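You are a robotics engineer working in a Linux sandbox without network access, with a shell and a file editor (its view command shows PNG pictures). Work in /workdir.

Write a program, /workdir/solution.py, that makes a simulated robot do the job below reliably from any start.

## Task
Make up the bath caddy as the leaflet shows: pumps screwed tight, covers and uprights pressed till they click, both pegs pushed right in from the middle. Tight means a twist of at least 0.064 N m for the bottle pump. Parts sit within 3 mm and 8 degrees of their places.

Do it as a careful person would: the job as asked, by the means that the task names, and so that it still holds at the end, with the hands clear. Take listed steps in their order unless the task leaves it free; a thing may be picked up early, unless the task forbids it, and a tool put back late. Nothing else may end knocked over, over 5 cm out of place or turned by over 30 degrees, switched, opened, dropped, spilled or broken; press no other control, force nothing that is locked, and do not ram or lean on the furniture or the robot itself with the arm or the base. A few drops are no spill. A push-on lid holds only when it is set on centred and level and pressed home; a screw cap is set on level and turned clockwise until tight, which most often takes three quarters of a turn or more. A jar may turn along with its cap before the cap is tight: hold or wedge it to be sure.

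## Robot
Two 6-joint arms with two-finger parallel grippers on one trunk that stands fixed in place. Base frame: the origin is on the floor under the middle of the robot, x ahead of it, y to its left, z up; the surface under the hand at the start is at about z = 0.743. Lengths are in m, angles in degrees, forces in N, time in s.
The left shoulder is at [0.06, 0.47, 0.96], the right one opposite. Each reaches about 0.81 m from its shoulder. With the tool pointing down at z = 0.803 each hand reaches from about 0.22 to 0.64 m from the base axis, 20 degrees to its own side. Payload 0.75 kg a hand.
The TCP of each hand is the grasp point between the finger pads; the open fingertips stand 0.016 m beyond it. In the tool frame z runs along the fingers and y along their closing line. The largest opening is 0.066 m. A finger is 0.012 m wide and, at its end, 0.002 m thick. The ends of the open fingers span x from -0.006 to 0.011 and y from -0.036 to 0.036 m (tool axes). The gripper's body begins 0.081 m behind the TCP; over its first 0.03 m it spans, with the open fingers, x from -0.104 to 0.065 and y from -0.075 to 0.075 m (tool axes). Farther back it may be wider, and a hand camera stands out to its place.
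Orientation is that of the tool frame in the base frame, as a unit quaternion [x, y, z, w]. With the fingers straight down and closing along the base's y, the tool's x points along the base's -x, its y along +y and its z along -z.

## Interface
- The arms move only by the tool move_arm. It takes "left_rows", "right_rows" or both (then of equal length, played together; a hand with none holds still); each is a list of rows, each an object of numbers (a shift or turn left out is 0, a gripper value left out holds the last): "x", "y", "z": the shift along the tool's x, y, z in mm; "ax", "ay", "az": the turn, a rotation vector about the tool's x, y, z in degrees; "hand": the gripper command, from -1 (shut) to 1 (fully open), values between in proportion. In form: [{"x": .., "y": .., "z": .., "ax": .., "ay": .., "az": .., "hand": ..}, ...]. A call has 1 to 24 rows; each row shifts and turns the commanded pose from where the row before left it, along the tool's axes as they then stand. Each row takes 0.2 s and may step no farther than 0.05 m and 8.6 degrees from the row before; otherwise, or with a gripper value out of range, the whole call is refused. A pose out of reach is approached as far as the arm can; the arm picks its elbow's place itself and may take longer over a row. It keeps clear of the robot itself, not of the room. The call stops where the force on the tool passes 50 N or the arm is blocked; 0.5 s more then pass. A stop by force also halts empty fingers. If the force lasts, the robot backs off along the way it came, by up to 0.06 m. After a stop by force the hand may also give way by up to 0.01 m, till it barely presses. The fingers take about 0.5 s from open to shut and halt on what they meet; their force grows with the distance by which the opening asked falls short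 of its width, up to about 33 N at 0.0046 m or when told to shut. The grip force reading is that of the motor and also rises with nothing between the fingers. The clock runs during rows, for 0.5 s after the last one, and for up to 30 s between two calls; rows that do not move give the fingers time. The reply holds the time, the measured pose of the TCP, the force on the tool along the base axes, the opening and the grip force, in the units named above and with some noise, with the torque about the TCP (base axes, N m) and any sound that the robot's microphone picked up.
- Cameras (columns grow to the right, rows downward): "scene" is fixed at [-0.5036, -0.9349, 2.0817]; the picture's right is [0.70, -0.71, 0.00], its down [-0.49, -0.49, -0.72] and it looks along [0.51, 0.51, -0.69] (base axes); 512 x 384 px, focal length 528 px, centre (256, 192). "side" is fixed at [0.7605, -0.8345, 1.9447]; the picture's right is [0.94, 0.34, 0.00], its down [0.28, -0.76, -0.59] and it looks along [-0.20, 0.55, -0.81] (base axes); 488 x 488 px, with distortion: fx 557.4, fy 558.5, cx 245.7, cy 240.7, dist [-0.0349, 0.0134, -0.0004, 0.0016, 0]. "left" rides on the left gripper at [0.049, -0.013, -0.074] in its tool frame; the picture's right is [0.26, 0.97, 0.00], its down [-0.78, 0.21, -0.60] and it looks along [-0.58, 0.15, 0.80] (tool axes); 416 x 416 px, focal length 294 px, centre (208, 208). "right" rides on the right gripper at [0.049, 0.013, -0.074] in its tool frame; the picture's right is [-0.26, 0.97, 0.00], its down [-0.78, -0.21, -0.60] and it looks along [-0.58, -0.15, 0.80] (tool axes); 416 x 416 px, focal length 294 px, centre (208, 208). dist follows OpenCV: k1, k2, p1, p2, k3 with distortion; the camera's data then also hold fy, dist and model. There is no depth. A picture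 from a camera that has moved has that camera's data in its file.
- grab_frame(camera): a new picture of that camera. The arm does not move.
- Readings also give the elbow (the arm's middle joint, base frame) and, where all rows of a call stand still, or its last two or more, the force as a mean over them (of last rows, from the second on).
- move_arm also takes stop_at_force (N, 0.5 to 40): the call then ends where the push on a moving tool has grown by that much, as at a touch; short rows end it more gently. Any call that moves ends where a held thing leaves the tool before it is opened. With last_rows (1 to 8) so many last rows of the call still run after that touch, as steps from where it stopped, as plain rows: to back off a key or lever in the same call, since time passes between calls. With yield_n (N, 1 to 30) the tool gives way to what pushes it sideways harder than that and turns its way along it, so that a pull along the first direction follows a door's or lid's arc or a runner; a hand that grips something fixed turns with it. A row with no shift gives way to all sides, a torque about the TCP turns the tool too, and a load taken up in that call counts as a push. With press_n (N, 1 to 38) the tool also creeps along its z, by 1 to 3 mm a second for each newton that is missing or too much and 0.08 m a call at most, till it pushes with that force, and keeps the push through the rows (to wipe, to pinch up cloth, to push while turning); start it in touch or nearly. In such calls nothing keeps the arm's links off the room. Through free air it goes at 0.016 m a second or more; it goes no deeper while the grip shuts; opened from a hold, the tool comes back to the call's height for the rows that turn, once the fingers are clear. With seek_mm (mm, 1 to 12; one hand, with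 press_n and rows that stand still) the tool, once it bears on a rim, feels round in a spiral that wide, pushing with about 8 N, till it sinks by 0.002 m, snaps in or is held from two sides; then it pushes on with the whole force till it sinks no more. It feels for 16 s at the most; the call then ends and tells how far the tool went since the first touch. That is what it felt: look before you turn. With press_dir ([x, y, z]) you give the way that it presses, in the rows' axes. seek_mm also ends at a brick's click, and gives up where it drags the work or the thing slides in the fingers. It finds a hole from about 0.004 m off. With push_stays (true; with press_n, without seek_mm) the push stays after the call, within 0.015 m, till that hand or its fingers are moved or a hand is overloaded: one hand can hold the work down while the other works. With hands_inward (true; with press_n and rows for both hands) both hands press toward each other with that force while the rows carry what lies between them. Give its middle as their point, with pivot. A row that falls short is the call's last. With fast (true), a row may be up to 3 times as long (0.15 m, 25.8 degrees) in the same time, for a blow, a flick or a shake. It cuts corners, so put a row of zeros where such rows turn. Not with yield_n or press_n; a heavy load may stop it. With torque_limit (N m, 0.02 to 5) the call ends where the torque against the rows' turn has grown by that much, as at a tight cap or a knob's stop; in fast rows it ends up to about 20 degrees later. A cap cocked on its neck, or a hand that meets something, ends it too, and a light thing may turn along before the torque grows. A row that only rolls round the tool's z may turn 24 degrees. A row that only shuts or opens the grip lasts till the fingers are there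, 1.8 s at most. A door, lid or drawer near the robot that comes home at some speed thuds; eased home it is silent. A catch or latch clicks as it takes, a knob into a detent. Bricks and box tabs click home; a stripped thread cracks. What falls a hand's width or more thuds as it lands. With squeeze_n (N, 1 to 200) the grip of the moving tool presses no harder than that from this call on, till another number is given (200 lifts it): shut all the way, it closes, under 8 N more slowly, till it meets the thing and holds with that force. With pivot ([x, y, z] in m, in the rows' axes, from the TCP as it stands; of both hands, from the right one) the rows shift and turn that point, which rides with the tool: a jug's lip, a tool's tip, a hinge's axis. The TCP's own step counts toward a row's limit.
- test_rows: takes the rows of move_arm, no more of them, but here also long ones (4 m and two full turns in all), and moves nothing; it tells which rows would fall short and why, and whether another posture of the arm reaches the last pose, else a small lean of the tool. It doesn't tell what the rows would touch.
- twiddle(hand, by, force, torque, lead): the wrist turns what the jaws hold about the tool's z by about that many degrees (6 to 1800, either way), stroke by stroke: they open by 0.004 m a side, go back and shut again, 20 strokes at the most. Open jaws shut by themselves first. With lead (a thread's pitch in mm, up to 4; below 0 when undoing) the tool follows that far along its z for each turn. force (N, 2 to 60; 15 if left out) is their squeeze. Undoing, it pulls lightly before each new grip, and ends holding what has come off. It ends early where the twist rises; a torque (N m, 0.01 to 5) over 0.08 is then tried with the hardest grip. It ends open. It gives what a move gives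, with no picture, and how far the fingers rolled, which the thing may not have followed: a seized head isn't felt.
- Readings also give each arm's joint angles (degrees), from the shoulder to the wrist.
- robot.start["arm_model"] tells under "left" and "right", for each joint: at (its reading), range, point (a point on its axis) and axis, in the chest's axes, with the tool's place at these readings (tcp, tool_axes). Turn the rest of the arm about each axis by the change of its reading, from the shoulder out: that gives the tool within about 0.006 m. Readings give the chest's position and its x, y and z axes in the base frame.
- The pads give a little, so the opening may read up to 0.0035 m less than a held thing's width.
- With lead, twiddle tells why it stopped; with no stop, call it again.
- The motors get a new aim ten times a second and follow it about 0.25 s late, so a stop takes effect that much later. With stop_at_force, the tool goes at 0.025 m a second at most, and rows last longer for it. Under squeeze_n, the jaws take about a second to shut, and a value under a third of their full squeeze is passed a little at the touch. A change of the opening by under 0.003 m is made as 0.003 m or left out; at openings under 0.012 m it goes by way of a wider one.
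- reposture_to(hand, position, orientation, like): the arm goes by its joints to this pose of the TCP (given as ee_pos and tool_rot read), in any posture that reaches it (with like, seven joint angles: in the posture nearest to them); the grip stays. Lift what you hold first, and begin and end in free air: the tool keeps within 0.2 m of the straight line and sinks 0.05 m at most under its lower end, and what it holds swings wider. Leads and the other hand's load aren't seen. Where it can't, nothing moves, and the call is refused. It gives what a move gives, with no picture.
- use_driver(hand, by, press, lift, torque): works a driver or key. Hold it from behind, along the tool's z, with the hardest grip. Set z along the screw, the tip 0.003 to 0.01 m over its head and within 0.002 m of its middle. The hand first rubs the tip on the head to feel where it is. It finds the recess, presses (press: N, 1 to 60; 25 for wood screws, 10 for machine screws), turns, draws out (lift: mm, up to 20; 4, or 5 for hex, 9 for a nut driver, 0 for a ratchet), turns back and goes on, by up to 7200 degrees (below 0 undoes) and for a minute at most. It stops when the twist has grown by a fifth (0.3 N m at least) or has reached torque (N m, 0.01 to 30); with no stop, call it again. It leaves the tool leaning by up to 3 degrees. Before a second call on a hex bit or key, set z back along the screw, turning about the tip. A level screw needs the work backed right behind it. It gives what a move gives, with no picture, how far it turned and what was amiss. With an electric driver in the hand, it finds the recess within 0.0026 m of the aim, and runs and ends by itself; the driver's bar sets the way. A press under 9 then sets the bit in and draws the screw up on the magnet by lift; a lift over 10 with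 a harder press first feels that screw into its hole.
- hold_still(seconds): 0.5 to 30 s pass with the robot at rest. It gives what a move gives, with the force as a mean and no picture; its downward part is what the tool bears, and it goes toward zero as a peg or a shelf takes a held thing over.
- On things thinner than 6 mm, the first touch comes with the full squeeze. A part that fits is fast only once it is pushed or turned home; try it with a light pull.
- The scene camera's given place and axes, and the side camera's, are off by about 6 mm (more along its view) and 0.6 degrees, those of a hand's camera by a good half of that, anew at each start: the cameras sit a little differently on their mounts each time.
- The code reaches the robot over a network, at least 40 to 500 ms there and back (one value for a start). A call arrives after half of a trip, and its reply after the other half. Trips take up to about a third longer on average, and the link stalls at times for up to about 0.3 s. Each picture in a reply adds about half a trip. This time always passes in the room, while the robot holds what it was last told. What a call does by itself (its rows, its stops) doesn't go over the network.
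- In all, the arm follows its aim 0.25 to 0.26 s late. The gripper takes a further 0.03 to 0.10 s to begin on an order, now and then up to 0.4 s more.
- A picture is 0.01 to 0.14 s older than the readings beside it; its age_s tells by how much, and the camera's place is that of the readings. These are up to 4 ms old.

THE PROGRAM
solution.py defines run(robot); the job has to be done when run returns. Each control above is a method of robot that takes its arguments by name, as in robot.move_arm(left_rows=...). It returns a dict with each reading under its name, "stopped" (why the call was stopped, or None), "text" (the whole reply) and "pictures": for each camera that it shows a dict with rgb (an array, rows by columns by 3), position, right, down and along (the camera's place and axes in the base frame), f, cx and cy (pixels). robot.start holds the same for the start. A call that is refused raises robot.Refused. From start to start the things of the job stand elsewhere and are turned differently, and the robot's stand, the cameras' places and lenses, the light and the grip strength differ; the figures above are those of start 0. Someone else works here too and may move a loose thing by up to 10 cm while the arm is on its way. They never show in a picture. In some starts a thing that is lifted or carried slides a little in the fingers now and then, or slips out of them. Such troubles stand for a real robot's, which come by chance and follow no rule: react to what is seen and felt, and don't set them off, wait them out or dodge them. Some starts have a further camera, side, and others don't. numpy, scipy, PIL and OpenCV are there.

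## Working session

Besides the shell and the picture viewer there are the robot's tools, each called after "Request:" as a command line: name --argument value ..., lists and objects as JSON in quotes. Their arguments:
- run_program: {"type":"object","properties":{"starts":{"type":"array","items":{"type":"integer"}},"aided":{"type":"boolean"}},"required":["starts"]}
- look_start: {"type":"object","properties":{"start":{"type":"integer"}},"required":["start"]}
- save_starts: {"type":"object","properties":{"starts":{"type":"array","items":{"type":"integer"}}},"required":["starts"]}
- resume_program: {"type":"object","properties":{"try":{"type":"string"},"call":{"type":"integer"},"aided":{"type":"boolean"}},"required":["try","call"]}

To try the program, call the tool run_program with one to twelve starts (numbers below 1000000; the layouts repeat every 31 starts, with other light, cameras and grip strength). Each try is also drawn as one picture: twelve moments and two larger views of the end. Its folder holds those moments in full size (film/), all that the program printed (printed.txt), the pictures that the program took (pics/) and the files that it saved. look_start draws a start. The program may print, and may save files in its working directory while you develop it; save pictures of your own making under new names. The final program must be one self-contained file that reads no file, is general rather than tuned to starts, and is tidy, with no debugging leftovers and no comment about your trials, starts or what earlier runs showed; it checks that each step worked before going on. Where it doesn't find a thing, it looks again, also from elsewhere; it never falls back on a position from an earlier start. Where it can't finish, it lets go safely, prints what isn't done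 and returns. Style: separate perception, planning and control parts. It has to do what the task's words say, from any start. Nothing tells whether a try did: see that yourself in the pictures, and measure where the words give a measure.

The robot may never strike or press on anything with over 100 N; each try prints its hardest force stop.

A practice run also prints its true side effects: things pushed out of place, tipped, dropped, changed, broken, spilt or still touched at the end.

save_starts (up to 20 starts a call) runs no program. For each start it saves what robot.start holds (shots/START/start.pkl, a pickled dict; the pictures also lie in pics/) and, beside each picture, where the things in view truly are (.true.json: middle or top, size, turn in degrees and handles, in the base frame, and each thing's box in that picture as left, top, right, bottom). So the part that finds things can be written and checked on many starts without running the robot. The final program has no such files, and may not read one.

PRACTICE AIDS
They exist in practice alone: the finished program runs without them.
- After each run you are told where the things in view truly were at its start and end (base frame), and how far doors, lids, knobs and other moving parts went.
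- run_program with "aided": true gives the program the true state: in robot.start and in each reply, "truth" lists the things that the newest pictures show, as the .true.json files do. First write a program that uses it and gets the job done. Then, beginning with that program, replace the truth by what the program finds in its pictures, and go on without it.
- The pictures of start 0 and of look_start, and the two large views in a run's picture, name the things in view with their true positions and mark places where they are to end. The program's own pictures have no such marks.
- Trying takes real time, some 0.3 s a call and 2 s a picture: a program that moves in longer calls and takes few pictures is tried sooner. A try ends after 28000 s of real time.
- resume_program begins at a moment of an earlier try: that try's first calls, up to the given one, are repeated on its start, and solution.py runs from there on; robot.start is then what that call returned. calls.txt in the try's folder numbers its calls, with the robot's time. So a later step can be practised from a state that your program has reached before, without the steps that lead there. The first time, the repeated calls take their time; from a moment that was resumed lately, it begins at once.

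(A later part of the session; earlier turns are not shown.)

```bash
cd /workdir && ls src && wc -l src/* && cat tmp/plans.txt | cut -c1-220 | head -80; pgrep -af python | head
```

```text
00_header.py
10_geometry.py
20_kinematics.py
30_shapes.py
35_parts.py
40_views.py
42_calibrate.py
44_detect.py
48_world.py
50_paths.py
54_grasps.py
56_pushes.py
60_arm.py
70_hands.py
80_handling.py
90_task.py
    28 src/00_header.py
    86 src/10_geometry.py
   185 src/20_kinematics.py
   111 src/30_shapes.py
   213 src/35_parts.py
   248 src/40_views.py
   112 src/42_calibrate.py
   237 src/44_detect.py
   204 src/48_world.py
   133 src/50_paths.py
   359 src/54_grasps.py
   115 src/56_pushes.py
   191 src/60_arm.py
   117 src/70_hands.py
   343 src/80_handling.py
   200 src/90_task.py
  2882 total
011_start1: sur [base]L15 bot:L15 pum:L17 pum:L34(4/7) cov:L30 upr:R15(4/13):R30 peg:R0 t36
011_start0: sur [base]R0 bot:L0 pum:L5:L31 pum:L30(6/12):L46 cov:L30 upr:R30(3/13):R15(2/12):R45 peg:R0 t41
011_start3: sur [base]R30 bot:L45(4/7) bot:L0:R30 bot:L30(1/6):R30 pum:L75(4/14):R48/0 pum:L15(3/9):L31 pum:L21(6/17):R46 cov:L0:R30 upr:R15(7/18):L30/20 peg PUSH(peg 1):R0/10 t38
011_start2: sur [handle]R0 [base]R15 tok:R60(5/7) bot:R45 pum:L60(3/13):R34 pum:L22(4/7) cov:L45:R15 upr PUSH(upr 5) PUSH(upr 5):R15(2/10):R15/10 peg:R0 t80
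011_start4: sur [handle]R0 [orange soap]R0 [base]R30 bot:L0:R30 bot:L15:R15 pum:L45(2/9):R31 pum:L28(4/11):R31 cov:L0:R30 upr PUSH(upr 2) PUSH(upr 2):R60 peg:R15 t50
011_start5: sur [base]R0 bot:L15 bot:L60(5/13):R30 bot:L30(1/9):R30 pum:L15(4/12):L46 pum:L44(6/19):R31 cov:L0(0/6):L30 upr:R30 t29
011_start6: sur [blue bottle]R0 [cover]L0 [base]R45 soa:R60(21/26) bot:L60(6/10) pum:L19(3/7) pum:L15(5/13):L46 pum:L14(8/18):L46 cov:L45 upr PUSH(upr 5) PUSH(upr 2):R45 upr:R15(3/12):R15 t36
011_start7: sur [base]L15 PUSH(upr 4) PUSH(upr 1) bot:L0 pum:L7(1/6):L46 pum:L16(1/7):L31 cov:L30 upr:R15(3/12):R45 peg:R0 t60
011_start8: sur [black soap]R0 [base]L15 soa:R36(8/9) bot:L60(5/10) pum:L15:L31 pum:L29(0/6):L31 cov:L0 upr PUSH(upr 4) PUSH(upr 2):R15(2/12):R15 peg:R0(0/6):R30 t38
011_start9: sur [base]L15 bot:L0 pum:L31 pum:L29(5/15):L46 cov:L45 upr:R30(5/15):R15 peg:R0 t28
011_start10: sur [base]L15 soa:R30(6/11) bot:L0 pum:L3 cov:L30 peg:R0 t31
028_start12: sur [base]L15 bot:L15 pum:L1 cov:L15 upr:R30 peg:R0 t26
028_start11: sur [pink bottle]L0 [black soap]R0 [base]R15 bot:L0 pum:L31 pum:L20(4/12):L46 cov:L47 peg:R30 t33
028_start14: sur [base]L15 bot:L15 bot:L45(3/7) pum:L31 cov:L15 upr PUSH(upr 2):L45(4/6) upr:R0(5/10) peg:R0:R30 t28
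028_start13: sur [pink bottle]L0 [base]R0 bot:L15 bot:L30(3/10):R30 pum:L60(3/7)/240 pum:R46(5/7)/20 cov:L45(1/6):R15 upr:R30(2/12):R0 peg:R0 t36
028_start16: sur [base]R0 tok:R45(5/6) bot:R30 pum:L15:L46 pum:L27(4/10):L46 cov:L0:L45 upr:R30(3/13):R15 peg:R0 t32
028_start15: sur [base]R15 soa:R45(2/6) bot:L60(5/13):R30 bot [upright]R60:R45 pum:L21(7/22):R46 pum:L29(4/11):L31 pum:L30(7/13):L46 cov:R33(2/11):R15 upr PUSH(upr 2) PUSH(upr 1):R30/10 peg:R0 t45
032_start18: sur [handle]R0 [orange soap]R0 [base]L0 bot:L15 pum:L48 pum:L12(3/12):L46 pum:L32(4/7) cov:L0(0/6):L45 upr:R48(7/8) t36
032_start17: sur [handle]R0 [base]L45 soa:L45(4/8) bot:L15 pum STUCK cov:L15 upr PUSH(upr 3) PUSH(upr 4) PUSH(upr 5) PUSH(upr 2):R0(6/17):R15 t58
032_start20: sur [base]R15 bot:L30 bot:L45(1/8):R30 bot:L45(1/7):R15 pum [cover]L0:R25(7/14):R46 pum:L1(3/11):L46 pum:L31(6/14):R16 cov:L0:R15 cov:L0:R30 peg:R0 t52
032_start19: sur bot:L15 pum:L16 cov:L15 cov:L0:R30 upr PUSH(upr 4):R30(7/17):R45 upr !no plan upr !no plan t87
032_start21: sur [orange soap]R0 [base]L15 soa:R45(4/8) bot:L30 pum:L29(2/9):L46 pum:L30(4/10):L46 cov:L47 upr PUSH(upr 1):R30(7/20):R15 peg:R15 t48
032_start22: sur [base]L15 [upright]L45(6/12) bot:L0 pum:L21 pum:L32(4/10):L46 pum:L9(3/11):L31 pum:L30(6/14):L46 cov:L0:L45 upr:L30 peg:R0:R15 t36
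036_start23: sur [handle]R0 [base]L15 bot:L0 pum:L7:L31 pum:L15(1/6):L46 pum:L32(5/7) cov:L15 upr PUSH(upr 5) PUSH(upr 2):R30(2/13):R15(2/6) peg:R0(0/6):R30 t44
036_start24: sur [handle]R0 [base]L0 bot:L30 pum:L15 pum:L35(6/14):L46 cov:L0 upr:R15(1/9):R30 peg:R30 t36
036_start26: sur [base]L30 bot:L0 pum:L1 pum:L20(4/10):L31 cov:L30 upr:R30(5/7) t27
036_start25: sur [base]L0 [upright]L30(6/11) soa:R41(11/14) bot:L0 pum:L16(5/12):L31/250 pum:L33(7/9) pum [cover]L0:L35(7/15):L46 cov:R21 upr:L0(2/6) peg:R15 t41
036_start27: sur [orange soap]R0 [base]L30 bot:L0 pum:L31 pum:L14(5/13):L46 cov:L0:L30 upr:R15 t35
036_start28: sur [handle]R0 [base]R15 bot:L45 bot:L15:R30 bot:L15:R15 pum:L6(2/8):R31 pum:L22(4/6) pum:L21(5/13):L16 cov:L45:R30 upr:L45(6/16):R30(4/14):L15/10 upr:L0(1/9):R45 t38
037_start29: sur [handle]R0 [base]R15 soa:R45(5/9) bot:L15:R15 bot:L45(4/7) bot:L15:R0 pum:L59(2/12):R31 pum:L29(4/10):L31 pum:L29(5/14):R16 cov:L0:R30 peg:R0 t33
037_start30: sur [handle]R0 [base]R45 soa [upright]R60:R45(4/7) bot:L45(4/8) bot:L45(4/7) pum:L2:L31 pum:L6:L46 pum:L15(1/6):L46 cov:L15 han:R0 peg:R0:R15 t35
037_start37: sur [blue bottle]R0 [cover]L0 [base]R45 soa:R60(21/26) bot:L60(5/9) pum:L19(3/7) pum:L15(5/13):L46 pum:L17(10/20):L46 cov:L45 upr PUSH(upr 5) PUSH(upr 2):R45 upr:R15(3/12):R15 t39
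037_start50: sur bot:L15 pum:L16 cov:L15 cov:L0:R30 upr:R15(2/12):R45 peg:R0 t33
037_start54: sur [handle]R0 [base]L15 PUSH(upr 5) PUSH(upr 2) bot:L0 pum:L23 pum:L2:L46 pum:L34(5/8) cov:L15 upr:R30(2/13):R15 peg:R0(0/6):R30 t44
037_start49: sur [handle]R0 [base]L0 tok !no plan:R74(7/22) tok:L45(7/9) bot:L15 pum:L8 pum:L13(5/12):L31 pum [cover]L0 [cover]L0:L41(9/18):L31 cov:L30 upr !no plan upr:R60(6/16):L15 han !no plan han:R0(1/11):L30(4/6) pe
```

```bash
cd /workdir && cat src/80_handling.py
```

```text
# ======================================================================================================
# Control: handling the parts
# ======================================================================================================

IN_HAND = np.r_[np.array([2, 0.3, 2]) * MM, np.radians([0.4, 4, 0.4])]     # how a thing can shift between the pads
PECKS = [(0, 0), (0, 0), (0, 0), (0, 1.2), (0, -1.2), (1.2, 0), (-1.2, 0)]  # millimetres off the aim, try by try
THREAD_LEAD = 3.5
RUNNING_TORQUE, TIGHT_TORQUE, STALL_TORQUE = 0.06, 0.12, 0.42
HOLDING_FORCE = 8           # on a pump, so that the caddy does not turn with it


def misfit(thing, pose):
    """By how many millimetres and degrees a thing is off a pose."""
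    apart = np.linalg.norm(thing.middle - carry(pose, thing.shape.middle)) / MM
    relative = inverse(pose) @ thing.pose
    spin = wrap(heading(relative[:, 0]), thing.kind.period) if thing.kind.period else 0.0
    return apart, np.hypot(angle_between(relative[:3, 2], UP), spin)


def sits_at(thing, pose):
    apart, turned = misfit(thing, pose)
    return apart < 2.7 and turned < 6


def between_pads(load_pose, grasp):
    """The pose, near a load's, in which it lies flat and centred between the pads as its grasp has it."""
    offset = unscrew(shift(*-PAD) @ load_pose @ grasp @ shift(*PAD))
    return about(PAD, screw(offset * [1, 0, 1, 0, 1, 0])) @ inverse(grasp)


class Handler(Workplace):
    """Takes things up, puts them down, and fits and fastens them in the caddy."""

    def approach(self, hold):
        arm = self.take_turn(hold.hand)
        self.travel(arm, hold.above, hold.opening)
        return arm

    def sight_thing(self, arm, thing):
        """Fit a thing to a view from just above it, and make sure that it is still where it was."""
        world, view, before = self.world, self.look(arm), thing.pose
        spread = leeway(4, 0.7, spin=6) if thing.rest.firm else leeway(4, 1, 2, 6)
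        track([thing], [view], world.others(thing), spread, leeway(4, spin=5), 0.55)
        support = fit_lengthwise(thing, [view], world.others(thing), spread)
        dev("sight", thing.kind.name, support, misfit(thing, before)) #DEV
        if support < 0.35:
            thing.pose = before
            world.doubts.append(thing.middle)
        world.note_changes(view)
        if world.doubts or misfit(thing, before)[0] > 6 or misfit(thing, before)[1] > 9:
            raise Trouble(f"things have moved at the {thing.kind.name}")
        return thing.pose @ inverse(before)

    def sight_load(self, arm, view, scatter=2):
        """Fit the load's pose in the fingers to their own camera's view; returns its support."""
        thing, frame = arm.load, arm.tool @ shift(*PAD)
        before = thing.pose = arm.tool @ between_pads(arm.load_pose, arm.grasp)
        support = track([thing], [view], self.world.others(thing), IN_HAND, IN_HAND * scatter, 0.6, frame)
        dev("load", support, unscrew(shift(*-PAD) @ inverse(arm.tool) @ thing.pose @ inverse(arm.load_pose) @ shift(*PAD)) * MD, "op", arm.opening / MM) #DEV
        if support < 0.3:
            thing.pose = before
        arm.load_pose = inverse(arm.tool) @ thing.pose
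        return support

    def sight_caddy(self, views, place):
        """Fit the caddy, and the parts that a place lies on, to the views; False if they show too little of it."""
        world = self.world
        if not world.shows(views, place):
            dev("unshown", world.shown) #DEV
            return False
        before = world.base.pose #DEV
        if not world.refit_caddy(views):
            dev("caddy", world.base.score, world.shown) #DEV
            world.doubts.append(world.base.middle)
            raise Trouble("the caddy is not where it was")
        dev("caddy", world.base.score, world.shown, pose_gap(before, world.base.pose) * MD) #DEV
        for view in views:
            world.align(view)
        for host in world.hosts(place):
            before = host.middle #DEV
            world.refit_seated(host, views)
            dev("host", (host.middle - before) / MM) #DEV
        return True

    def watch(self, arm, place):
        """Have the other hand look from the side at how the load stands to its place."""
        world, thing, onlooker = self.world, arm.load, self.arms[OTHER[arm.hand]]
        before = inverse(world.landing(place)) @ thing.pose #DEV
        with world.supposing([solid("gripper", *finger_solids(arm.opening), *BODY_SOLIDS, pose=arm.tool)]):
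            views = self.look_at(onlooker, thing, place, 3)
            self.park(onlooker)
            if self.sight_caddy(views, place):
                spread = IN_HAND + leeway(1, 1, 0.1, 0.1)
                track([thing], views, world.others(thing), spread, spread, 0.6, arm.tool @ shift(*PAD))
                thing.score = fit_lengthwise(thing, views, world.others(thing), leeway(3, 1, 0.3, 0.3))
                if thing.score > 0.4:
                    arm.load_pose = inverse(arm.tool) @ thing.pose
                change = inverse(arm.tool) @ thing.pose @ inverse(world.landing(place) @ before) @ arm.tool #DEV
                dev("watch", thing.score, unscrew(shift(*-PAD) @ change @ shift(*PAD)) * MD, "foot", pose_gap(before, inverse(world.landing(place)) @ thing.pose) * MD) #DEV

    def pick(self, thing, hold):
        """Take a thing and lift it; returns the arm that has it."""
        arm = self.approach(hold)
        goal = self.sight_thing(arm, thing) @ hold.tool
        for stage in shift(*np.outer(hold.way_up, (0.72, 0.36, 0))) @ goal:
            arm.glide(stage, pace=12.0)
            if arm.tool[2, 3] - stage[2, 3] > 5 * MM:
                dev("met", pose_gap(stage, arm.tool) * MD, pose_gap(goal, arm.tool) * MD) #DEV
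                raise Trouble(f"the fingers have met something at the {thing.kind.name}")
        dev("down", pose_gap(goal, arm.tool) * MD, "op", arm.opening / MM, hold.opening / MM) #DEV
        arm.settle(goal, PAD, 1.6 * MM, 2)
        arm.jaws(0, thing.kind.squeeze)
        dev("shut", pose_gap(goal, arm.tool) * MD, "op", arm.opening / MM, hold.width / MM) #DEV
        tools, widths, _ = grasps(thing.kind, self.world.scale)
        if arm.shut:
            self.world.doubts.append(thing.middle)
            raise Trouble(f"the fingers have missed the {thing.kind.name}")
        grasp = arm.grasp = tools[hold.grasp]
        pose = min(alike(thing.kind, thing.pose), key=lambda pose: np.linalg.norm(pose_gap(pose @ grasp, goal)[3:]))
        arm.load, arm.load_pose = thing, between_pads(inverse(arm.tool) @ pose, grasp)
        self.lift(arm, hold)
        square = abs(arm.opening + MM - widths[hold.grasp]) < 2.5 * MM
        if self.sight_load(arm, self.look(arm), 2 if square else 5) < 0.5 and not square:
            raise Trouble(f"the {thing.kind.name} is askew in the fingers")
        return arm

    def lift(self, arm, hold):
        """Lift the load, but let go of it if a light pull does not move it."""
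        thing, sidestep = arm.load, plan_sidestep(self.world, arm)
        start = shift(*sidestep) @ arm.tool
        if sidestep.any():
            dev("SIDESTEP", sidestep / MM) #DEV
            arm.glide(*shift(z=3 * MM) @ [arm.tool, start], pace=8.0, free=False)
        arm.glide(shift(*0.02 * unit(hold.way_up)) @ start, free=False)
        dev("lift", pose_gap(start, arm.tool) * MD) #DEV
        if arm.tool[2, 3] - start[2, 3] < 7 * MM and thing is not self.world.base:
            self.release(arm, hold)
            self.world.doubts.append(thing.middle)
            raise Trouble(f"the {thing.kind.name} does not come up")
        arm.glide(shift(*hold.way_up) @ start)

    def release(self, arm, hold):
        """Let go of the load where it is, and rise clear of it."""
        arm.relax()
        arm.load = None
        arm.jaws(max(hold.opening, arm.opening + 5 * MM))
        arm.rise(hold.way_up)

    def put_down(self, arm, pose):
        """Leave the load on the table at a pose."""
        thing, leave = arm.load, plan_leave(self.world, arm, [pose], TABLE_RISE)
        destination = leave.tool @ arm.load_pose
        self.travel(arm, leave.above)
        self.sight_load(arm, self.look(arm))
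        goal = destination @ inverse(arm.load_pose)
        arm.glide(shift(z=0.03) @ goal, shift(z=-1.5 * MM) @ goal, pace=10.0, free=False)
        dev("put", pose_gap(goal, arm.tool) * MD) #DEV
        self.release(arm, leave)
        thing.pose = shift(*(thing.pose - destination)[:2, 3]) @ destination
        thing.rest = min(thing.kind.rests, key=lambda rest: abs(rest.attitude[2, 2] - destination[2, 2]))

    def push(self, thing, push):
        """Push or drag a thing over the mat with the fingertips."""
        dev("PUSH", thing.kind.name, push.hand, "cost", push.cost, "tilt", angle_between(push.tools[0, :3, 2], -UP), "at", thing.middle / MM, heading(thing.pose[:3, 2]), "to", carry(push.outcome, thing.shape.middle) / MM, heading(push.outcome[:3, 2])) #DEV
        arm = self.approach(push)
        tools = self.sight_thing(arm, thing) @ push.tools
        self.world.doubts.append(thing.middle)
        for stretch in (tools[:1], tools[1:]):
            arm.glide(*stretch, pace=6.0, free=False)
            dev("pushed", pose_gap(stretch[-1], arm.tool) * MD) #DEV
        thing.pose = push.outcome
        arm.relax()
        arm.rise(0.04 * UP)

    def hover(self, arm, goal):
        arm.glide(goal, pace=8.0)
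        arm.settle(goal, carry(arm.load_pose, arm.load.shape.corners), 0.9 * MM)
        dev("over", pose_gap(goal @ arm.load_pose, arm.load.pose) * MD) #DEV

    def sinks_past(self, arm, goal, gate):
        arm.glide(shift(z=gate - 10 * MM) @ goal, pace=6.0, free=False)
        dev("gate", gate / MM, pose_gap(goal @ arm.load_pose, arm.load.pose) * MD) #DEV
        return arm.tool[2, 3] - goal[2, 3] < gate - 5 * MM

    def rubs_in(self, arm, goal, gate):
        """Rub the load lightly round on the rim that bars it; returns whether it has dropped in."""
        height = arm.tool[2, 3] - goal[2, 3] - 2.5 * MM
        spiral = (turn("z", np.linspace(0, 900, 31)) @ shift(np.linspace(2, 5.5, 31) * MM, 0, height))[:, :3, 3]
        arm.follow(posture(arm.hand, shift(*spiral.T) @ goal), pace=4.0, free=False)
        dev("rubbed") #DEV
        return self.sinks_past(arm, goal, gate)

    def lower_through(self, arm, goal, gates):
        """Lower the load to the goal through openings at those heights; returns the height of one that bars it."""
        for passed, gate in zip((None, *gates), gates):
            self.hover(arm, shift(z=gate + 5 * MM) @ goal)
            if passed and arm.tool[2, 3] - goal[2, 3] > gate + 8.5 * MM:    # it has only slid up between the pads
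                return passed
            if not (self.sinks_past(arm, goal, gate) or (gate == gates[-1] and self.rubs_in(arm, goal, gate))):
                return gate
        arm.glide(shift(z=-3 * MM) @ goal, pace=6.0, free=False)
        dev("bottom", pose_gap(goal @ arm.load_pose, arm.load.pose) * MD) #DEV
        return None

    def slide_in(self, arm, goal, way):
        """Set the load down at the goal, and slide it a way from there."""
        self.hover(arm, shift(z=5 * MM) @ goal)
        arm.glide(shift(z=0.5 * MM) @ goal, pace=6.0, free=False)
        dev("landed", pose_gap(goal @ arm.load_pose, arm.load.pose) * MD) #DEV
        arm.glide(shift(*way - 0.5 * MM * UP) @ goal, pace=4.0, free=False)
        dev("slid", 1.0, pose_gap(goal @ arm.load_pose, arm.load.pose) * MD) #DEV

    def insert(self, arm, place):
        """Bring the load into its place and let go of it there."""
        world, thing, size = self.world, arm.load, MM * self.world.scale
        leave = plan_leave(world, arm, [world.landing(place)], place.rise(world.scale))
        facing = inverse(world.landing(place)) @ leave.tool @ arm.load_pose
        gates = [gate * size for gate in place.gates]
        self.travel(arm, leave.above)
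        view = self.look(arm)
        sure = self.sight_load(arm, view) > 0.5 and self.sight_caddy([view], place) and not place.short
        for attempt, (x, y) in enumerate(PECKS):
            if attempt or not sure:
                self.watch(arm, place)
            goal, barred = world.landing(place) @ shift(x * MM, y * MM) @ facing @ inverse(arm.load_pose), None
            if place.short:
                self.slide_in(arm, goal, 0.8 * (world.seat(place) - world.landing(place))[:3, 3])
            else:
                barred = self.lower_through(arm, goal, gates)
            if not barred:
                self.release(arm, leave)
                return
            arm.glide(shift(z=barred + 8 * MM) @ goal, pace=8.0)
            gates = [gate for gate in gates if gate <= barred]
            if thing.kind.name == "cover" and len(gates) == len(place.gates):
                arm.load_pose = inverse(arm.tool) @ end_for_end(thing)
                arm.grasp = inverse(arm.load_pose)
                raise Trouble("the cover is upside down")
        raise Trouble(f"the {place} does not go in")

    def inspect(self, arm, thing, place, slack=0.0):
        """Whether a thing is seen to sit in a place, or to be short of that by no more than the slack."""
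        world, others, views = self.world, self.world.others(thing), [self.look(arm)]
        shown = self.sight_caddy(views, place)
        thing.pose = world.nearest_seat(place, thing.pose, slack)
        support = shown and fit_things([thing], views, others, leeway(1.5, 1, 2, 2))
        dev("inspect", support, misfit(thing, world.nearest_seat(place, thing.pose, slack)), (inverse(world.seat(place)) @ thing.pose)[:3, 3] / MM) #DEV
        if support < 0.55 or not sits_at(thing, world.nearest_seat(place, thing.pose, slack)):
            views = self.look_at(arm, thing, place, 3)
            self.sight_caddy(views, place)
            support = track([thing], views, others, leeway(3, 3, 5, 5), leeway(6, 8, 8, 8), 0.6)
            dev("inspect more", support, misfit(thing, world.nearest_seat(place, thing.pose, slack)), (inverse(world.seat(place)) @ thing.pose)[:3, 3] / MM) #DEV
            if support < 0.35:
                world.lose(thing)
                raise Trouble(f"the {thing.kind.name} is not where it was put")
        seat = world.nearest_seat(place, thing.pose, slack)
        if not sits_at(thing, seat):
            return False
        thing.pose = seat
        world.refit_seated(thing, views)
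        return True

    def press_home(self, thing, forces=(10, 17, 24, 31, 38)):
        """Press a thing down with the fingertips, harder and harder till it clicks; returns whether it did."""
        hold = plan_press(self.world, thing)
        on_thing = inverse(thing.pose) @ hold.tool
        arm = self.approach(hold)
        self.sight_caddy([self.look(arm)], thing.place)
        goal, clicks = thing.pose @ on_thing, arm.clicks
        arm.glide(shift(z=5 * MM) @ goal, pace=10.0)
        arm.settle(shift(z=5 * MM) @ goal, PAD, 1.4 * MM, 2)
        arm.glide(shift(z=-2 * MM) @ goal, pace=4.0, free=False)
        for force in forces:
            if arm.clicks > clicks or np.linalg.norm((arm.tool - goal)[:3, 3]) > 6 * MM:
                break
            arm.bear_down(goal, force)
            dev("press", force, pose_gap(goal, arm.tool) * MD, arm.reply[arm.hand + "_force"]) #DEV
        arm.relax()
        arm.rise(hold.way_up)
        return self.inspect(arm, thing, thing.place) and arm.clicks > clicks

    def twist(self, arm, sweep, pace, torque):
        """Bear down on what the fingers hold and turn it clockwise; returns whether it resisted with that torque."""
        width, count = arm.opening, int(np.ceil(sweep / pace / 22))
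        for _ in range(count):
            arm.bear_down(arm.tool, HOLDING_FORCE)      # this also unwinds the wrist, so the torque grows from nothing
            stopped = arm.roll(sweep / count, pace, THREAD_LEAD, torque_limit=torque)
            resisted = bool(stopped) or arm.torque > STALL_TORQUE or abs(arm.opening - width) > 0.6 * MM
            dev("twist", arm.torque, arm.reply[arm.hand + "_force"], (arm.opening - width) / MM) #DEV
            if resisted:
                break
        arm.relax()
        return resisted

    def screw_tight(self, pump):
        """Turn a pump stroke by stroke till it is tight; returns whether it then sits on its bottle."""
        world = self.world
        arm = self.approach(plan_stroke(world, pump)[0])
        views = [self.look(arm)]
        self.sight_caddy(views, pump.place)
        fit_things([pump], views, world.others(pump), leeway(1.5, 0.5))
        hold, sweep = plan_stroke(world, pump)
        grip, lowest = hold.tool, hold.tool[2, 3] - (pump.pose - world.seat(pump.place))[2, 3]
        turned, snug, tight = 0.0, False, False
        arm.glide(shift(z=0.04) @ grip, grip, pace=12.0)
        for _ in range(12):
            arm.settle(grip, np.zeros(3), MM)
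            arm.jaws(0)
            roll, gripped = arm.motors[5], abs(arm.opening - hold.width) < 3 * MM
            dev("grip", pose_gap(grip, arm.tool) * MD, arm.opening / MM) #DEV
            if gripped and snug:
                snug = tight = self.twist(arm, 33, 1.5, TIGHT_TORQUE)
            elif gripped:
                snug = self.twist(arm, sweep, 4, RUNNING_TORQUE)
            stroke = arm.motors[5] - roll
            turned += stroke
            dev("stroke", stroke, turned, snug, tight, pose_gap(grip, arm.tool)[:3] / MM, arm.opening / MM) #DEV
            arm.jaws(hold.opening)
            if tight or turned > 1300 or not gripped:
                break
            grip = shift(z=max(-THREAD_LEAD * MM * stroke / 360, lowest - grip[2, 3])) @ grip
            arm.roll(-stroke, 22)
        arm.rise(hold.way_up)
        world.follow_turn([self.look(arm)], pump)
        return self.inspect(arm, pump, pump.place) and tight

    def squeeze_home(self, peg):
        """Squeeze a peg right into its upright; returns whether its head then touches the tenon."""
        world = self.world
        hold = plan_squeeze(world, peg)
        on_peg = inverse(peg.pose) @ hold.tool
        arm = self.approach(hold)
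        self.sight_caddy([self.look(arm)], peg.place)
        goal = peg.pose @ on_peg
        arm.glide(shift(z=0.02) @ goal, goal, pace=8.0)
        arm.settle(goal, PAD, MM)
        arm.jaws(0)
        gap = arm.opening - 33.4 * MM * world.scale
        dev("squeezed", pose_gap(goal, arm.tool) * MD, gap / MM) #DEV
        arm.jaws(hold.opening)
        arm.rise(hold.way_up)
        peg.pose = world.seat(peg.place) @ shift(-max(gap, 0.0))
        return self.inspect(arm, peg, peg.place) and abs(gap + MM) < 2 * MM
```

```bash
cd /workdir && cat src/54_grasps.py
```

```text
# ======================================================================================================
# Planning: grasps, and moves by way of the table
# ======================================================================================================

PAD = np.array([3.5, 0, 8]) * MM        # the spot between the pads where a thing is held
FINGERTIP = 16.6 * MM
CLOSING = {"x": turn("z", 90), "y": np.eye(4), "z": turn("x", 90)}
SPARES = (24, 15, 9, 5)                 # millimetres by which the fingers may open wider than a thing
TABLE_RISE = 0.05


@dataclass(eq=False)
class Hold:
    """A way for a hand to meet a thing at some pose."""
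    hand: str
    grasp: int              # holds with the same hand and grasp have the thing the same way in the fingers
    tool: np.ndarray
    posture: np.ndarray
    above: np.ndarray       # the posture from which the tool comes down in a straight line
    width: float
    cost: float
    opening: float = None   # how wide the fingers can open there, once that has been worked out

    @property
    def way_up(self):
        return (forward(self.hand, self.above) - self.tool)[:3, 3]


def leaning(frame, leans):
    """Tool poses that close along the frame's y, come down its z or lean from it, and face either way."""
    return np.array([frame @ turn("y", lean) @ TOOL_DOWN @ turn("z", flip) for lean in leans for flip in (0, 180)])


@functools.cache
def grasps(kind, scale):
    """The tool's poses on a thing, with the width held and a cost for each."""
    rows = []
    for pinch, shallow in itertools.product(kind.pinches, (0, 1)):
        frame = shift(*np.array(pinch.point) * MM * scale) @ turn("z", pinch.spin) @ CLOSING[pinch.axis]
        leans = range(-60, 61, 15) if pinch.sunk else range(0, 360 if kind.period == 360 else 181, 15)
        width = pinch.width * MM * scale
        rows += [(tool, width, pinch.cost + 0.6 * shallow)
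                 for tool in leaning(frame, leans) @ shift(*-PAD - shallow * 4 * MM * UP)
                 if pinch.sunk or kind.shape.distance(carry(tool, gripper_points(width + 2 * MM))).min() > 0]
    return tuple(np.array(column) for column in zip(*rows))


def reachable(tools, names, widths, costs, rise, least_margin=1.0):
    """The holds at those of the tool poses that an arm can come down on from rise higher."""
    costs = costs + 0.5 * (angle_between(tools[:, :3, 2], -UP) / 45) ** 2 + 4 * np.abs(tools[:, 2, 1])
    costs = costs + np.clip(-tools[:, 2, 0], 0, 1)          # the camera sees little from the lower side
    ways = UP - tools[:, :3, 1] * tools[:, 2:3, 1] * (np.abs(tools[:, 2:3, 1]) > 0.15)     # up along the pads' faces
    stages = np.array([shift(*(height * ways / ways[:, 2:]).T) @ tools for height in (0, rise / 2, rise)])
    found = []
    for hand in HANDS:
        low, _, high = postures = posture(hand, stages)
        margin, sweep = joint_margin(postures).min(0), np.abs(high - low).max(1)
        total = costs + np.interp(margin, (-2, 1, 10), (4, 0.9, 0)) + sweep / 100 + np.abs(low[:, 3]) / 400
        found += [Hold(hand, names[i], tools[i], low[i], high[i], widths[i], total[i])
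                  for i in np.flatnonzero((margin > least_margin) & (sweep < 57 - 2 * least_margin))]
    return found


def grasps_at(world, kind, pose):
    """The tool poses, from above, on a thing at a pose, with the number, width and cost of each one's grasp."""
    tools, widths, costs = grasps(kind, world.scale)
    poses = alike(kind, pose)
    slopes = np.einsum("pk,gkj->pgj", poses[:, 2, :3], tools[:, :3, :3])
    p, g = np.nonzero((np.abs(slopes[..., 1]) < 0.6) & (slopes[..., 2] < 0.05))
    return poses[p] @ tools[g], g, widths[g], costs[g]


def holds(world, kind, pose, rise, least_margin=1.0):
    """All the ways in which the hands reach a thing at a pose, whatever may be in the way."""
    return reachable(*grasps_at(world, kind, pose), rise, least_margin)


def skewed_holds(world, thing, rise):
    """Holds that meet a thing askew, so that it has to turn into line as the fingers shut."""
    tools, names, widths, costs = grasps_at(world, thing.kind, thing.pose)
    found = []
    for lean, spin in itertools.product(range(-30, 31, 10), range(-45, 46, 15)):
        skew = about(PAD, turn("z", spin) @ turn("x", lean))
        slant = angle_between(skew[:3, 1], [0, 1, 0])
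        needed = (widths + 16 * MM * np.sin(np.radians(slant))) / np.cos(np.radians(slant))
        fit = needed < FULL_OPENING - 5 * MM
        found += reachable(tools[fit] @ skew, names[fit], needed[fit], costs[fit] + 1 + slant / 5, rise, -1.0)
    found = sorted(found, key=lambda hold: hold.cost)[:3000]
    return [hold for hold in found
            if thing is world.base or thing.distance(carry(hold.tool, gripper_points(hold.width + 4 * MM))).min() > 0]


def vet(world, found, obstacles, spares=SPARES, least_room=0.3):
    """Choose how wide the fingers open at each hold, and add to its cost what the lack of room is worth."""
    for hand in {hold.hand for hold in found}:
        group = [hold for hold in found if hold.hand == hand]
        postures, widths = np.array([hold.posture for hold in group]), np.array([hold.width for hold in group])
        rooms, openings = np.full(len(group), -np.inf), widths.copy()
        index = np.arange(len(group))
        for spare in spares:
            index = index[rooms[index] < spare / 2 + 1]
            if len(index):
                trial = np.minimum(widths[index] + spare * MM, FULL_OPENING)
                gaps = clearance(world, hand, postures[index], gripper_points(trial), obstacles + [TRUNK]) / MM
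                openings[index] = np.where(gaps > rooms[index] + 0.1, trial, openings[index])
                rooms[index] = np.maximum(rooms[index], np.minimum(gaps, spare / 2 + 1))
                index = index[gaps > -25]
        for stage, opening in ((postures, widths), (np.array([hold.above for hold in group]), openings)):
            rooms = np.minimum(rooms, 2 * clearance(world, hand, stage, gripper_points(opening), obstacles) / MM)
        for hold, room, opening in zip(group, rooms, openings):
            hold.opening = opening
            hold.cost += (max(8 - room, 0) / 4) ** 2 if room > least_room else np.inf


def best_of_each_grasp(world, found, obstacles):
    """For each hand and grasp the cheapest of the holds that has room."""
    waiting, best = sorted(found, key=lambda hold: hold.cost), {}
    while waiting:
        vet(world, waiting[:150], obstacles)
        for hold in waiting[:150]:
            best[hold.hand, hold.grasp] = min(best.get((hold.hand, hold.grasp), hold), hold, key=lambda hold: hold.cost)
        bound = min(hold.cost for hold in best.values()) + 9
        waiting = [hold for hold in waiting[150:] if hold.cost <= min(bound, best.get((hold.hand, hold.grasp), hold).cost)]
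    return [hold for hold in best.values() if hold.cost < np.inf]


def best_pair(takes, leaves):
    """The cheapest way to take a thing and leave it with the same grasp: its cost and the two holds."""
    cheapest = {(hold.hand, hold.grasp): hold for hold in sorted(takes, key=lambda hold: -hold.cost)}
    pairs = ((cheapest.get((leave.hand, leave.grasp)), leave) for leave in leaves)
    return min(((take.cost + leave.cost, take, leave) for take, leave in pairs if take),
               key=lambda pair: pair[0], default=(np.inf, None, None))


@dataclass
class Move:
    """The first leg of the cheapest way to bring a thing somewhere."""
    thing: Thing
    take: Hold
    destination: np.ndarray
    cost: float
    final: bool


def best_chain(world, thing, chains, bound=np.inf):
    """The best of some chains of stations, each with a cost of its own; holds are vetted only when they lead."""
    queue = sorted((cost, i) for i, (cost, _) in enumerate(chains))
    while queue and queue[0][0] < bound:
        estimate, i = heapq.heappop(queue)
        own_cost, stations = chains[i]
        legs = [best_pair(*pair) for pair in zip(stations, stations[1:])]
        cost = own_cost + sum(leg[0] for leg in legs)
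        if cost <= estimate + 0.3:
            unvetted = {hold: None for leg in legs for hold in leg[1:] if hold.opening is None}
            if not unvetted:
                _, take, leave = legs[0]
                destination = leave.tool @ inverse(grasps(thing.kind, world.scale)[0][leave.grasp])
                return Move(thing, take, destination, cost, len(legs) == 1)
            vet(world, list(unvetted), world.others(thing))
        heapq.heappush(queue, (cost, i))
    return None


def free_poses(world, thing, rests, count):
    """Random poses on the mat, within easy reach, that leave a thing well clear of all else."""
    rng, tries = world.rng, 25 * count
    attitudes = np.array([resting_pose(thing.kind, rest, world.scale) for rest in rests])
    spots = np.c_[rng.uniform(0.26, 0.7, tries), rng.uniform(-0.6, 0.6, tries), np.full(tries, world.table)]
    poses = shift(*spots.T) @ turn("z", rng.uniform(0, 360, tries)) @ attitudes[rng.integers(len(rests), size=tries)]
    poses = poses[reach_to(spots) < 0.69]
    points = carry(poses, thing.shape.skin[::len(thing.shape.skin) // 50])
    obstacles = [*world.others(thing), FAR_SIDE]
    gaps = np.minimum(distance_to(obstacles, points, 0.04), -world.mat.distance(points)).min(1)
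    return poses[gaps > 0.028][:count]


def table_rests(thing):
    """The ways in which a thing may safely be left on the table."""
    rests = [rest for rest in thing.kind.rests if not rest.hidden]
    if thing.kind.name in ("pump", "upright"):
        return rests[:1] + [rest for rest in rests[1:] if rest is thing.rest and rest.firm]
    return rests


def pick_rise(thing):
    """How far a thing is lifted straight up, to come out of any rack."""
    return 0.08 if thing.kind.name in ("pump", "upright") and thing.pose[2, 2] > 0.7 else TABLE_RISE


def least_cost(found):
    return min((hold.cost for hold in found), default=np.inf)


def takes_of(world, thing, skewed=False):
    """The holds by which a thing can be picked up; those that have failed on it cost more."""
    rise = pick_rise(thing)
    found = skewed_holds(world, thing, rise) if skewed else holds(world, thing.kind, thing.pose, rise, -1.0)
    for hold in found:
        hold.cost += 0.7 * world.failures[thing.kind, hold.hand, hold.grasp]
    return best_of_each_grasp(world, found, world.others(thing))


def plan_move(world, thing, takes, goal, rise):
    """A move of a thing to the goal, or to a spot on the table from which a new grasp gets it there."""
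    leaves = best_of_each_grasp(world, holds(world, thing.kind, goal, rise), world.others(thing))
    direct = best_chain(world, thing, [(0, (takes, leaves))])
    bound = direct.cost if direct else np.inf
    if 3.5 + least_cost(takes) + least_cost(leaves) >= bound:
        return direct
    for count in (150, 700):
        stops = [(np.linalg.norm(pose[:3, 3] - thing.middle), holds(world, thing.kind, pose, TABLE_RISE))
                 for pose in free_poses(world, thing, table_rests(thing), count)]
        move = best_chain(world, thing, [(3 + way, (takes, stop, leaves)) for way, stop in stops], bound) or direct
        if move:
            return move
    firsts = sorted(stops, key=lambda stop: best_pair(takes, stop[1])[0])[:30]
    seconds = sorted(stops, key=lambda stop: best_pair(stop[1], leaves)[0])[:30]
    return best_chain(world, thing, [(6 + way, (takes, stop, then, leaves))
                                     for way, stop in firsts + stops[:20] for _, then in seconds + stops[20:40]])


def plan_clearing(world, thing, coming):
    """A move of a thing to a free spot nearby, where some coming things will leave room to take it again."""
    takes = takes_of(world, thing) or takes_of(world, thing, skewed=True)
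    rests = [thing.rest] if thing.rest in table_rests(thing) else table_rests(thing)
    with world.supposing(coming):
        chains = [(4 * np.linalg.norm(pose[:3, 3] - thing.middle), (takes, holds(world, thing.kind, pose, TABLE_RISE)))
                  for pose in free_poses(world, thing, rests, 150)]
        return best_chain(world, thing, chains)


def will_be_hemmed_in(world, thing):
    """Whether a part lies so near the base that it will be hard to take once its turn has come."""
    if world.base.distance(thing.middle) > 0.17:
        return False
    with world.supposing(gone=world.loose):
        cost = least_cost(takes_of(world, thing))
        with world.supposing(world.parts_before(thing)):
            return least_cost(takes_of(world, thing)) >= max(5.0, cost + 2)


def plan_sidestep(world, arm):
    """The level shift, mostly none, that frees a load from under the leaflet, or a peg from its hole."""
    thing, leaflet = arm.load, world.named("leaflet")
    if thing.kind.name == "peg" and distance_to(world.named("upright"), thing.corners, 1.0).min() < MM:
        return -0.03 * unit(thing.pose[:3, 0] * [1, 1, 0])
    shadow = carry(thing.pose, thing.shape.skin) * [1, 1, 0] + (world.table + MM) * UP
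    if distance_to(leaflet, shadow, 0.01).min() > 0.006:
        return np.zeros(3)
    steps = np.vstack([circle(2 * length, 0, 24) for length in np.arange(0.01, 0.08, 0.01)])
    covered = np.mean(0.01 - distance_to(leaflet, steps[:, None] + shadow, 0.01), 1)
    gaps = distance_to(world.others(thing, *leaflet), steps[:, None] + carry(arm.tool, arm.outline()), 0.003).min(1)
    beyond_reach = joint_margin(posture(arm.hand, shift(*steps.T) @ arm.tool)) < -2
    return steps[np.argmin(np.linalg.norm(steps, axis=1) + 3 * np.sqrt(covered) - 10 * gaps + beyond_reach)]


def in_the_way(world, thing, found):
    """The loose things that keep the fingers from the best of some holds on a thing, and the room that it needs."""
    loose = [other for other in world.loose if other is not thing]
    found = best_of_each_grasp(world, found, world.others(thing, *loose))
    if not found:
        return [], []
    hold = min(found, key=lambda hold: hold.cost)
    points = np.vstack(carry(forward(hold.hand, np.array([hold.posture, hold.above])), gripper_points(hold.opening)))
    room = solid("room", np.vstack([points, points * [1, 1, 0]]) / MM)
    return [other for other in loose if room_from(world, [other], points).min() < 3 * MM], [room]


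def best_hold(world, candidates, obstacles, spares):
    """The cheapest of some holds once they are vetted; it may use up the margins of the gripper's outline."""
    waiting, vetted = sorted(candidates, key=lambda hold: hold.cost), []
    while waiting and waiting[0].cost < least_cost(vetted):
        vet(world, waiting[:50], obstacles, spares, -4.0)
        vetted, waiting = vetted + waiting[:50], waiting[50:]
    if least_cost(vetted) == np.inf:
        raise Trouble("the hand does not get there")
    return min(vetted, key=lambda hold: hold.cost)


def plain_holds(tools, width, rise, costs=0.0, hands=HANDS):
    found = reachable(tools, np.zeros(len(tools)), np.full(len(tools), width), costs, rise, -2.0)
    return [hold for hold in found if hold.hand in hands]


def plan_leave(world, arm, poses, rise):
    """A hold at which an arm leaves its load, just as it sits in the fingers, at the nearest of some poses."""
    thing = arm.load
    tools = np.reshape([alike(thing.kind, pose) for pose in poses], (-1, 4, 4)) @ inverse(arm.load_pose)
    ways = np.linalg.norm(tools[:, :3, 3] - thing.middle, axis=1)
    return best_hold(world, plain_holds(tools, arm.opening + MM, rise, 4 * ways, [arm.hand]), world.others(thing), SPARES)


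def plan_unloading(world, arm):
    """A pose on the table at which an arm can leave its load: flat if the grasp allows, else nearly so."""
    flat = [rest.attitude for rest in arm.load.kind.rests if not rest.hidden]
    tipped = [turn("y", lean) @ TOOL_DOWN @ arm.load_pose for lean in (-45, 45)]
    for attitudes, lift in itertools.product((flat[:1], flat, tipped), (0, 6, 14)):
        poses = free_poses(world, arm.load, [Rest(attitude, lift=lift) for attitude in attitudes], 100)
        with contextlib.suppress(Trouble):
            return plan_leave(world, arm, poses, TABLE_RISE).tool @ arm.load_pose
    raise Trouble(f"there is no room to put the {arm.load.kind.name} down")


def plan_press(world, thing):
    """A hold at which the fingertips stand on the middle of a thing's top."""
    top = thing.pose @ shift(z=thing.shape.corners[:, 2].max())
    tools = np.vstack([leaning(frame, range(-50, 51, 10)) for frame in alike(thing.kind, top)])
    lower_edge = PAD[0] - 5 * MM * np.clip(tools[:, 2, 0] / 0.15, -1, 1)
    width = 15 * MM if thing.kind.name == "cover" else 11 * MM
    return best_hold(world, plain_holds(tools @ shift(-lower_edge, 0, -FINGERTIP), width, 0.035), world.others(thing), (1,))


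def plan_squeeze(world, peg):
    """A hold at which the fingers close on a peg's head and the far side of its tenon, over the peg's point."""
    seat, size = world.seat(peg.place), MM * world.scale
    gap = max(0.0, -(inverse(seat) @ peg.pose)[0, 3])
    middle = min(-5.1 * size - min(gap, 3 * MM) / 2, 28 * MM - gap - 21.8 * size)
    tools = leaning(seat @ shift(middle, 0, 10 * size) @ CLOSING["x"], range(-60, 61, 10)) @ shift(-PAD[0], 0, -FINGERTIP)
    tools = shift(z=5 * MM * np.abs(tools[:, 2, 0])) @ tools
    width = 2 * (middle + gap + 21.8 * size)
    return best_hold(world, plain_holds(tools, width, 0.035), world.others(*world.caddy), (16,))


def plan_stroke(world, pump):
    """A hold on a pump's collar from straight above, and how far the wrist can then turn clockwise."""
    hand = nearer_hand(pump.middle)
    tool = shift(*carry(pump.pose, [0, 0, 61 * MM * world.scale]) + FINGERTIP * UP) @ TOOL_DOWN
    tools = tool @ turn("z", np.arange(-160, 161, 10) - np.nan_to_num(posture(hand, tool)[5]))
    width, spare = 26 * MM * world.scale, 16
    clear = clearance(world, hand, posture(hand, tools), gripper_points(width + spare * MM),
                      world.others(*world.caddy)) > 0.004
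    stretches, _ = ndimage.label(clear)
    longest = np.flatnonzero(stretches == np.bincount(stretches, clear).argmax())
    hold = best_hold(world, plain_holds(tools[longest[:1]], width, 0.047, hands=[hand]), [], (spare,))
    return hold, 10.0 * (len(longest) - 1)


def stations_for_base(world):
    """Places for the base from which a hand can screw on every pump, best first, with the loose things in the way."""
    base = world.base
    x, y, spin = (grid.ravel() for grid in np.meshgrid(np.arange(0.3, 0.53, 0.008), np.arange(-0.2, 0.201, 0.008),
                                                       np.arange(-120, 121, 5)))
    poses = np.vstack([[base.pose], shift(x, y, world.table) @ turn("z", heading(base.pose[:, 0]) + spin)])
    necks = carry(poses, np.array([(*pocket, 0) for pocket in BOTTLE_POCKETS.values()]) * MM * world.scale)
    reach = reach_to(necks).max(1)
    wrist_reach = reach_to(carry(poses, [[-0.24, 0, 0], [0.24, 0, 0]])).max(1)      # the uprights come from the ends
    overhang = world.mat.distance(carry(poses, base.shape.corners[::2])).max(1)
    costs = (np.r_[0, 2 + np.abs(spin) / 120] + 3 * np.linalg.norm(poses[:, :3, 3] - base.pose[:3, 3], axis=1)
             + 2 * poses[:, 0, 0] ** 2 + 6 * np.abs(poses[:, 1, 3]) + 12 * np.abs(poses[:, 0, 3] - 0.4)
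             + np.dot([80, 40, 40], np.clip([reach - 0.555, wrist_reach - 0.56, overhang + 0.01], 0, 1)))
    fit = (reach < 0.587) & (overhang < 0.025)
    poses, costs, others = poses[fit], costs[fit], world.others(base)
    half, to_base = base.shape.corners.max(0)[:2], inverse(poses)
    gaps = np.array([(np.abs(carry(to_base, carry(thing.pose, thing.shape.skin[::3]))[..., :2]) - half).max(-1).min(-1)
                     for thing in others])
    fixed = np.array([[thing in world.fixtures] for thing in others])
    costs += np.where(gaps < 0.01, np.where(fixed, np.inf, 2.5), np.clip(1 - gaps / 0.025, 0, 1)).sum(0)
    return [(poses[i], [thing for thing, gap in zip(others, gaps[:, i]) if gap < 0.01])
            for i in np.argsort(costs)[:1500] if costs[i] < np.inf]
```

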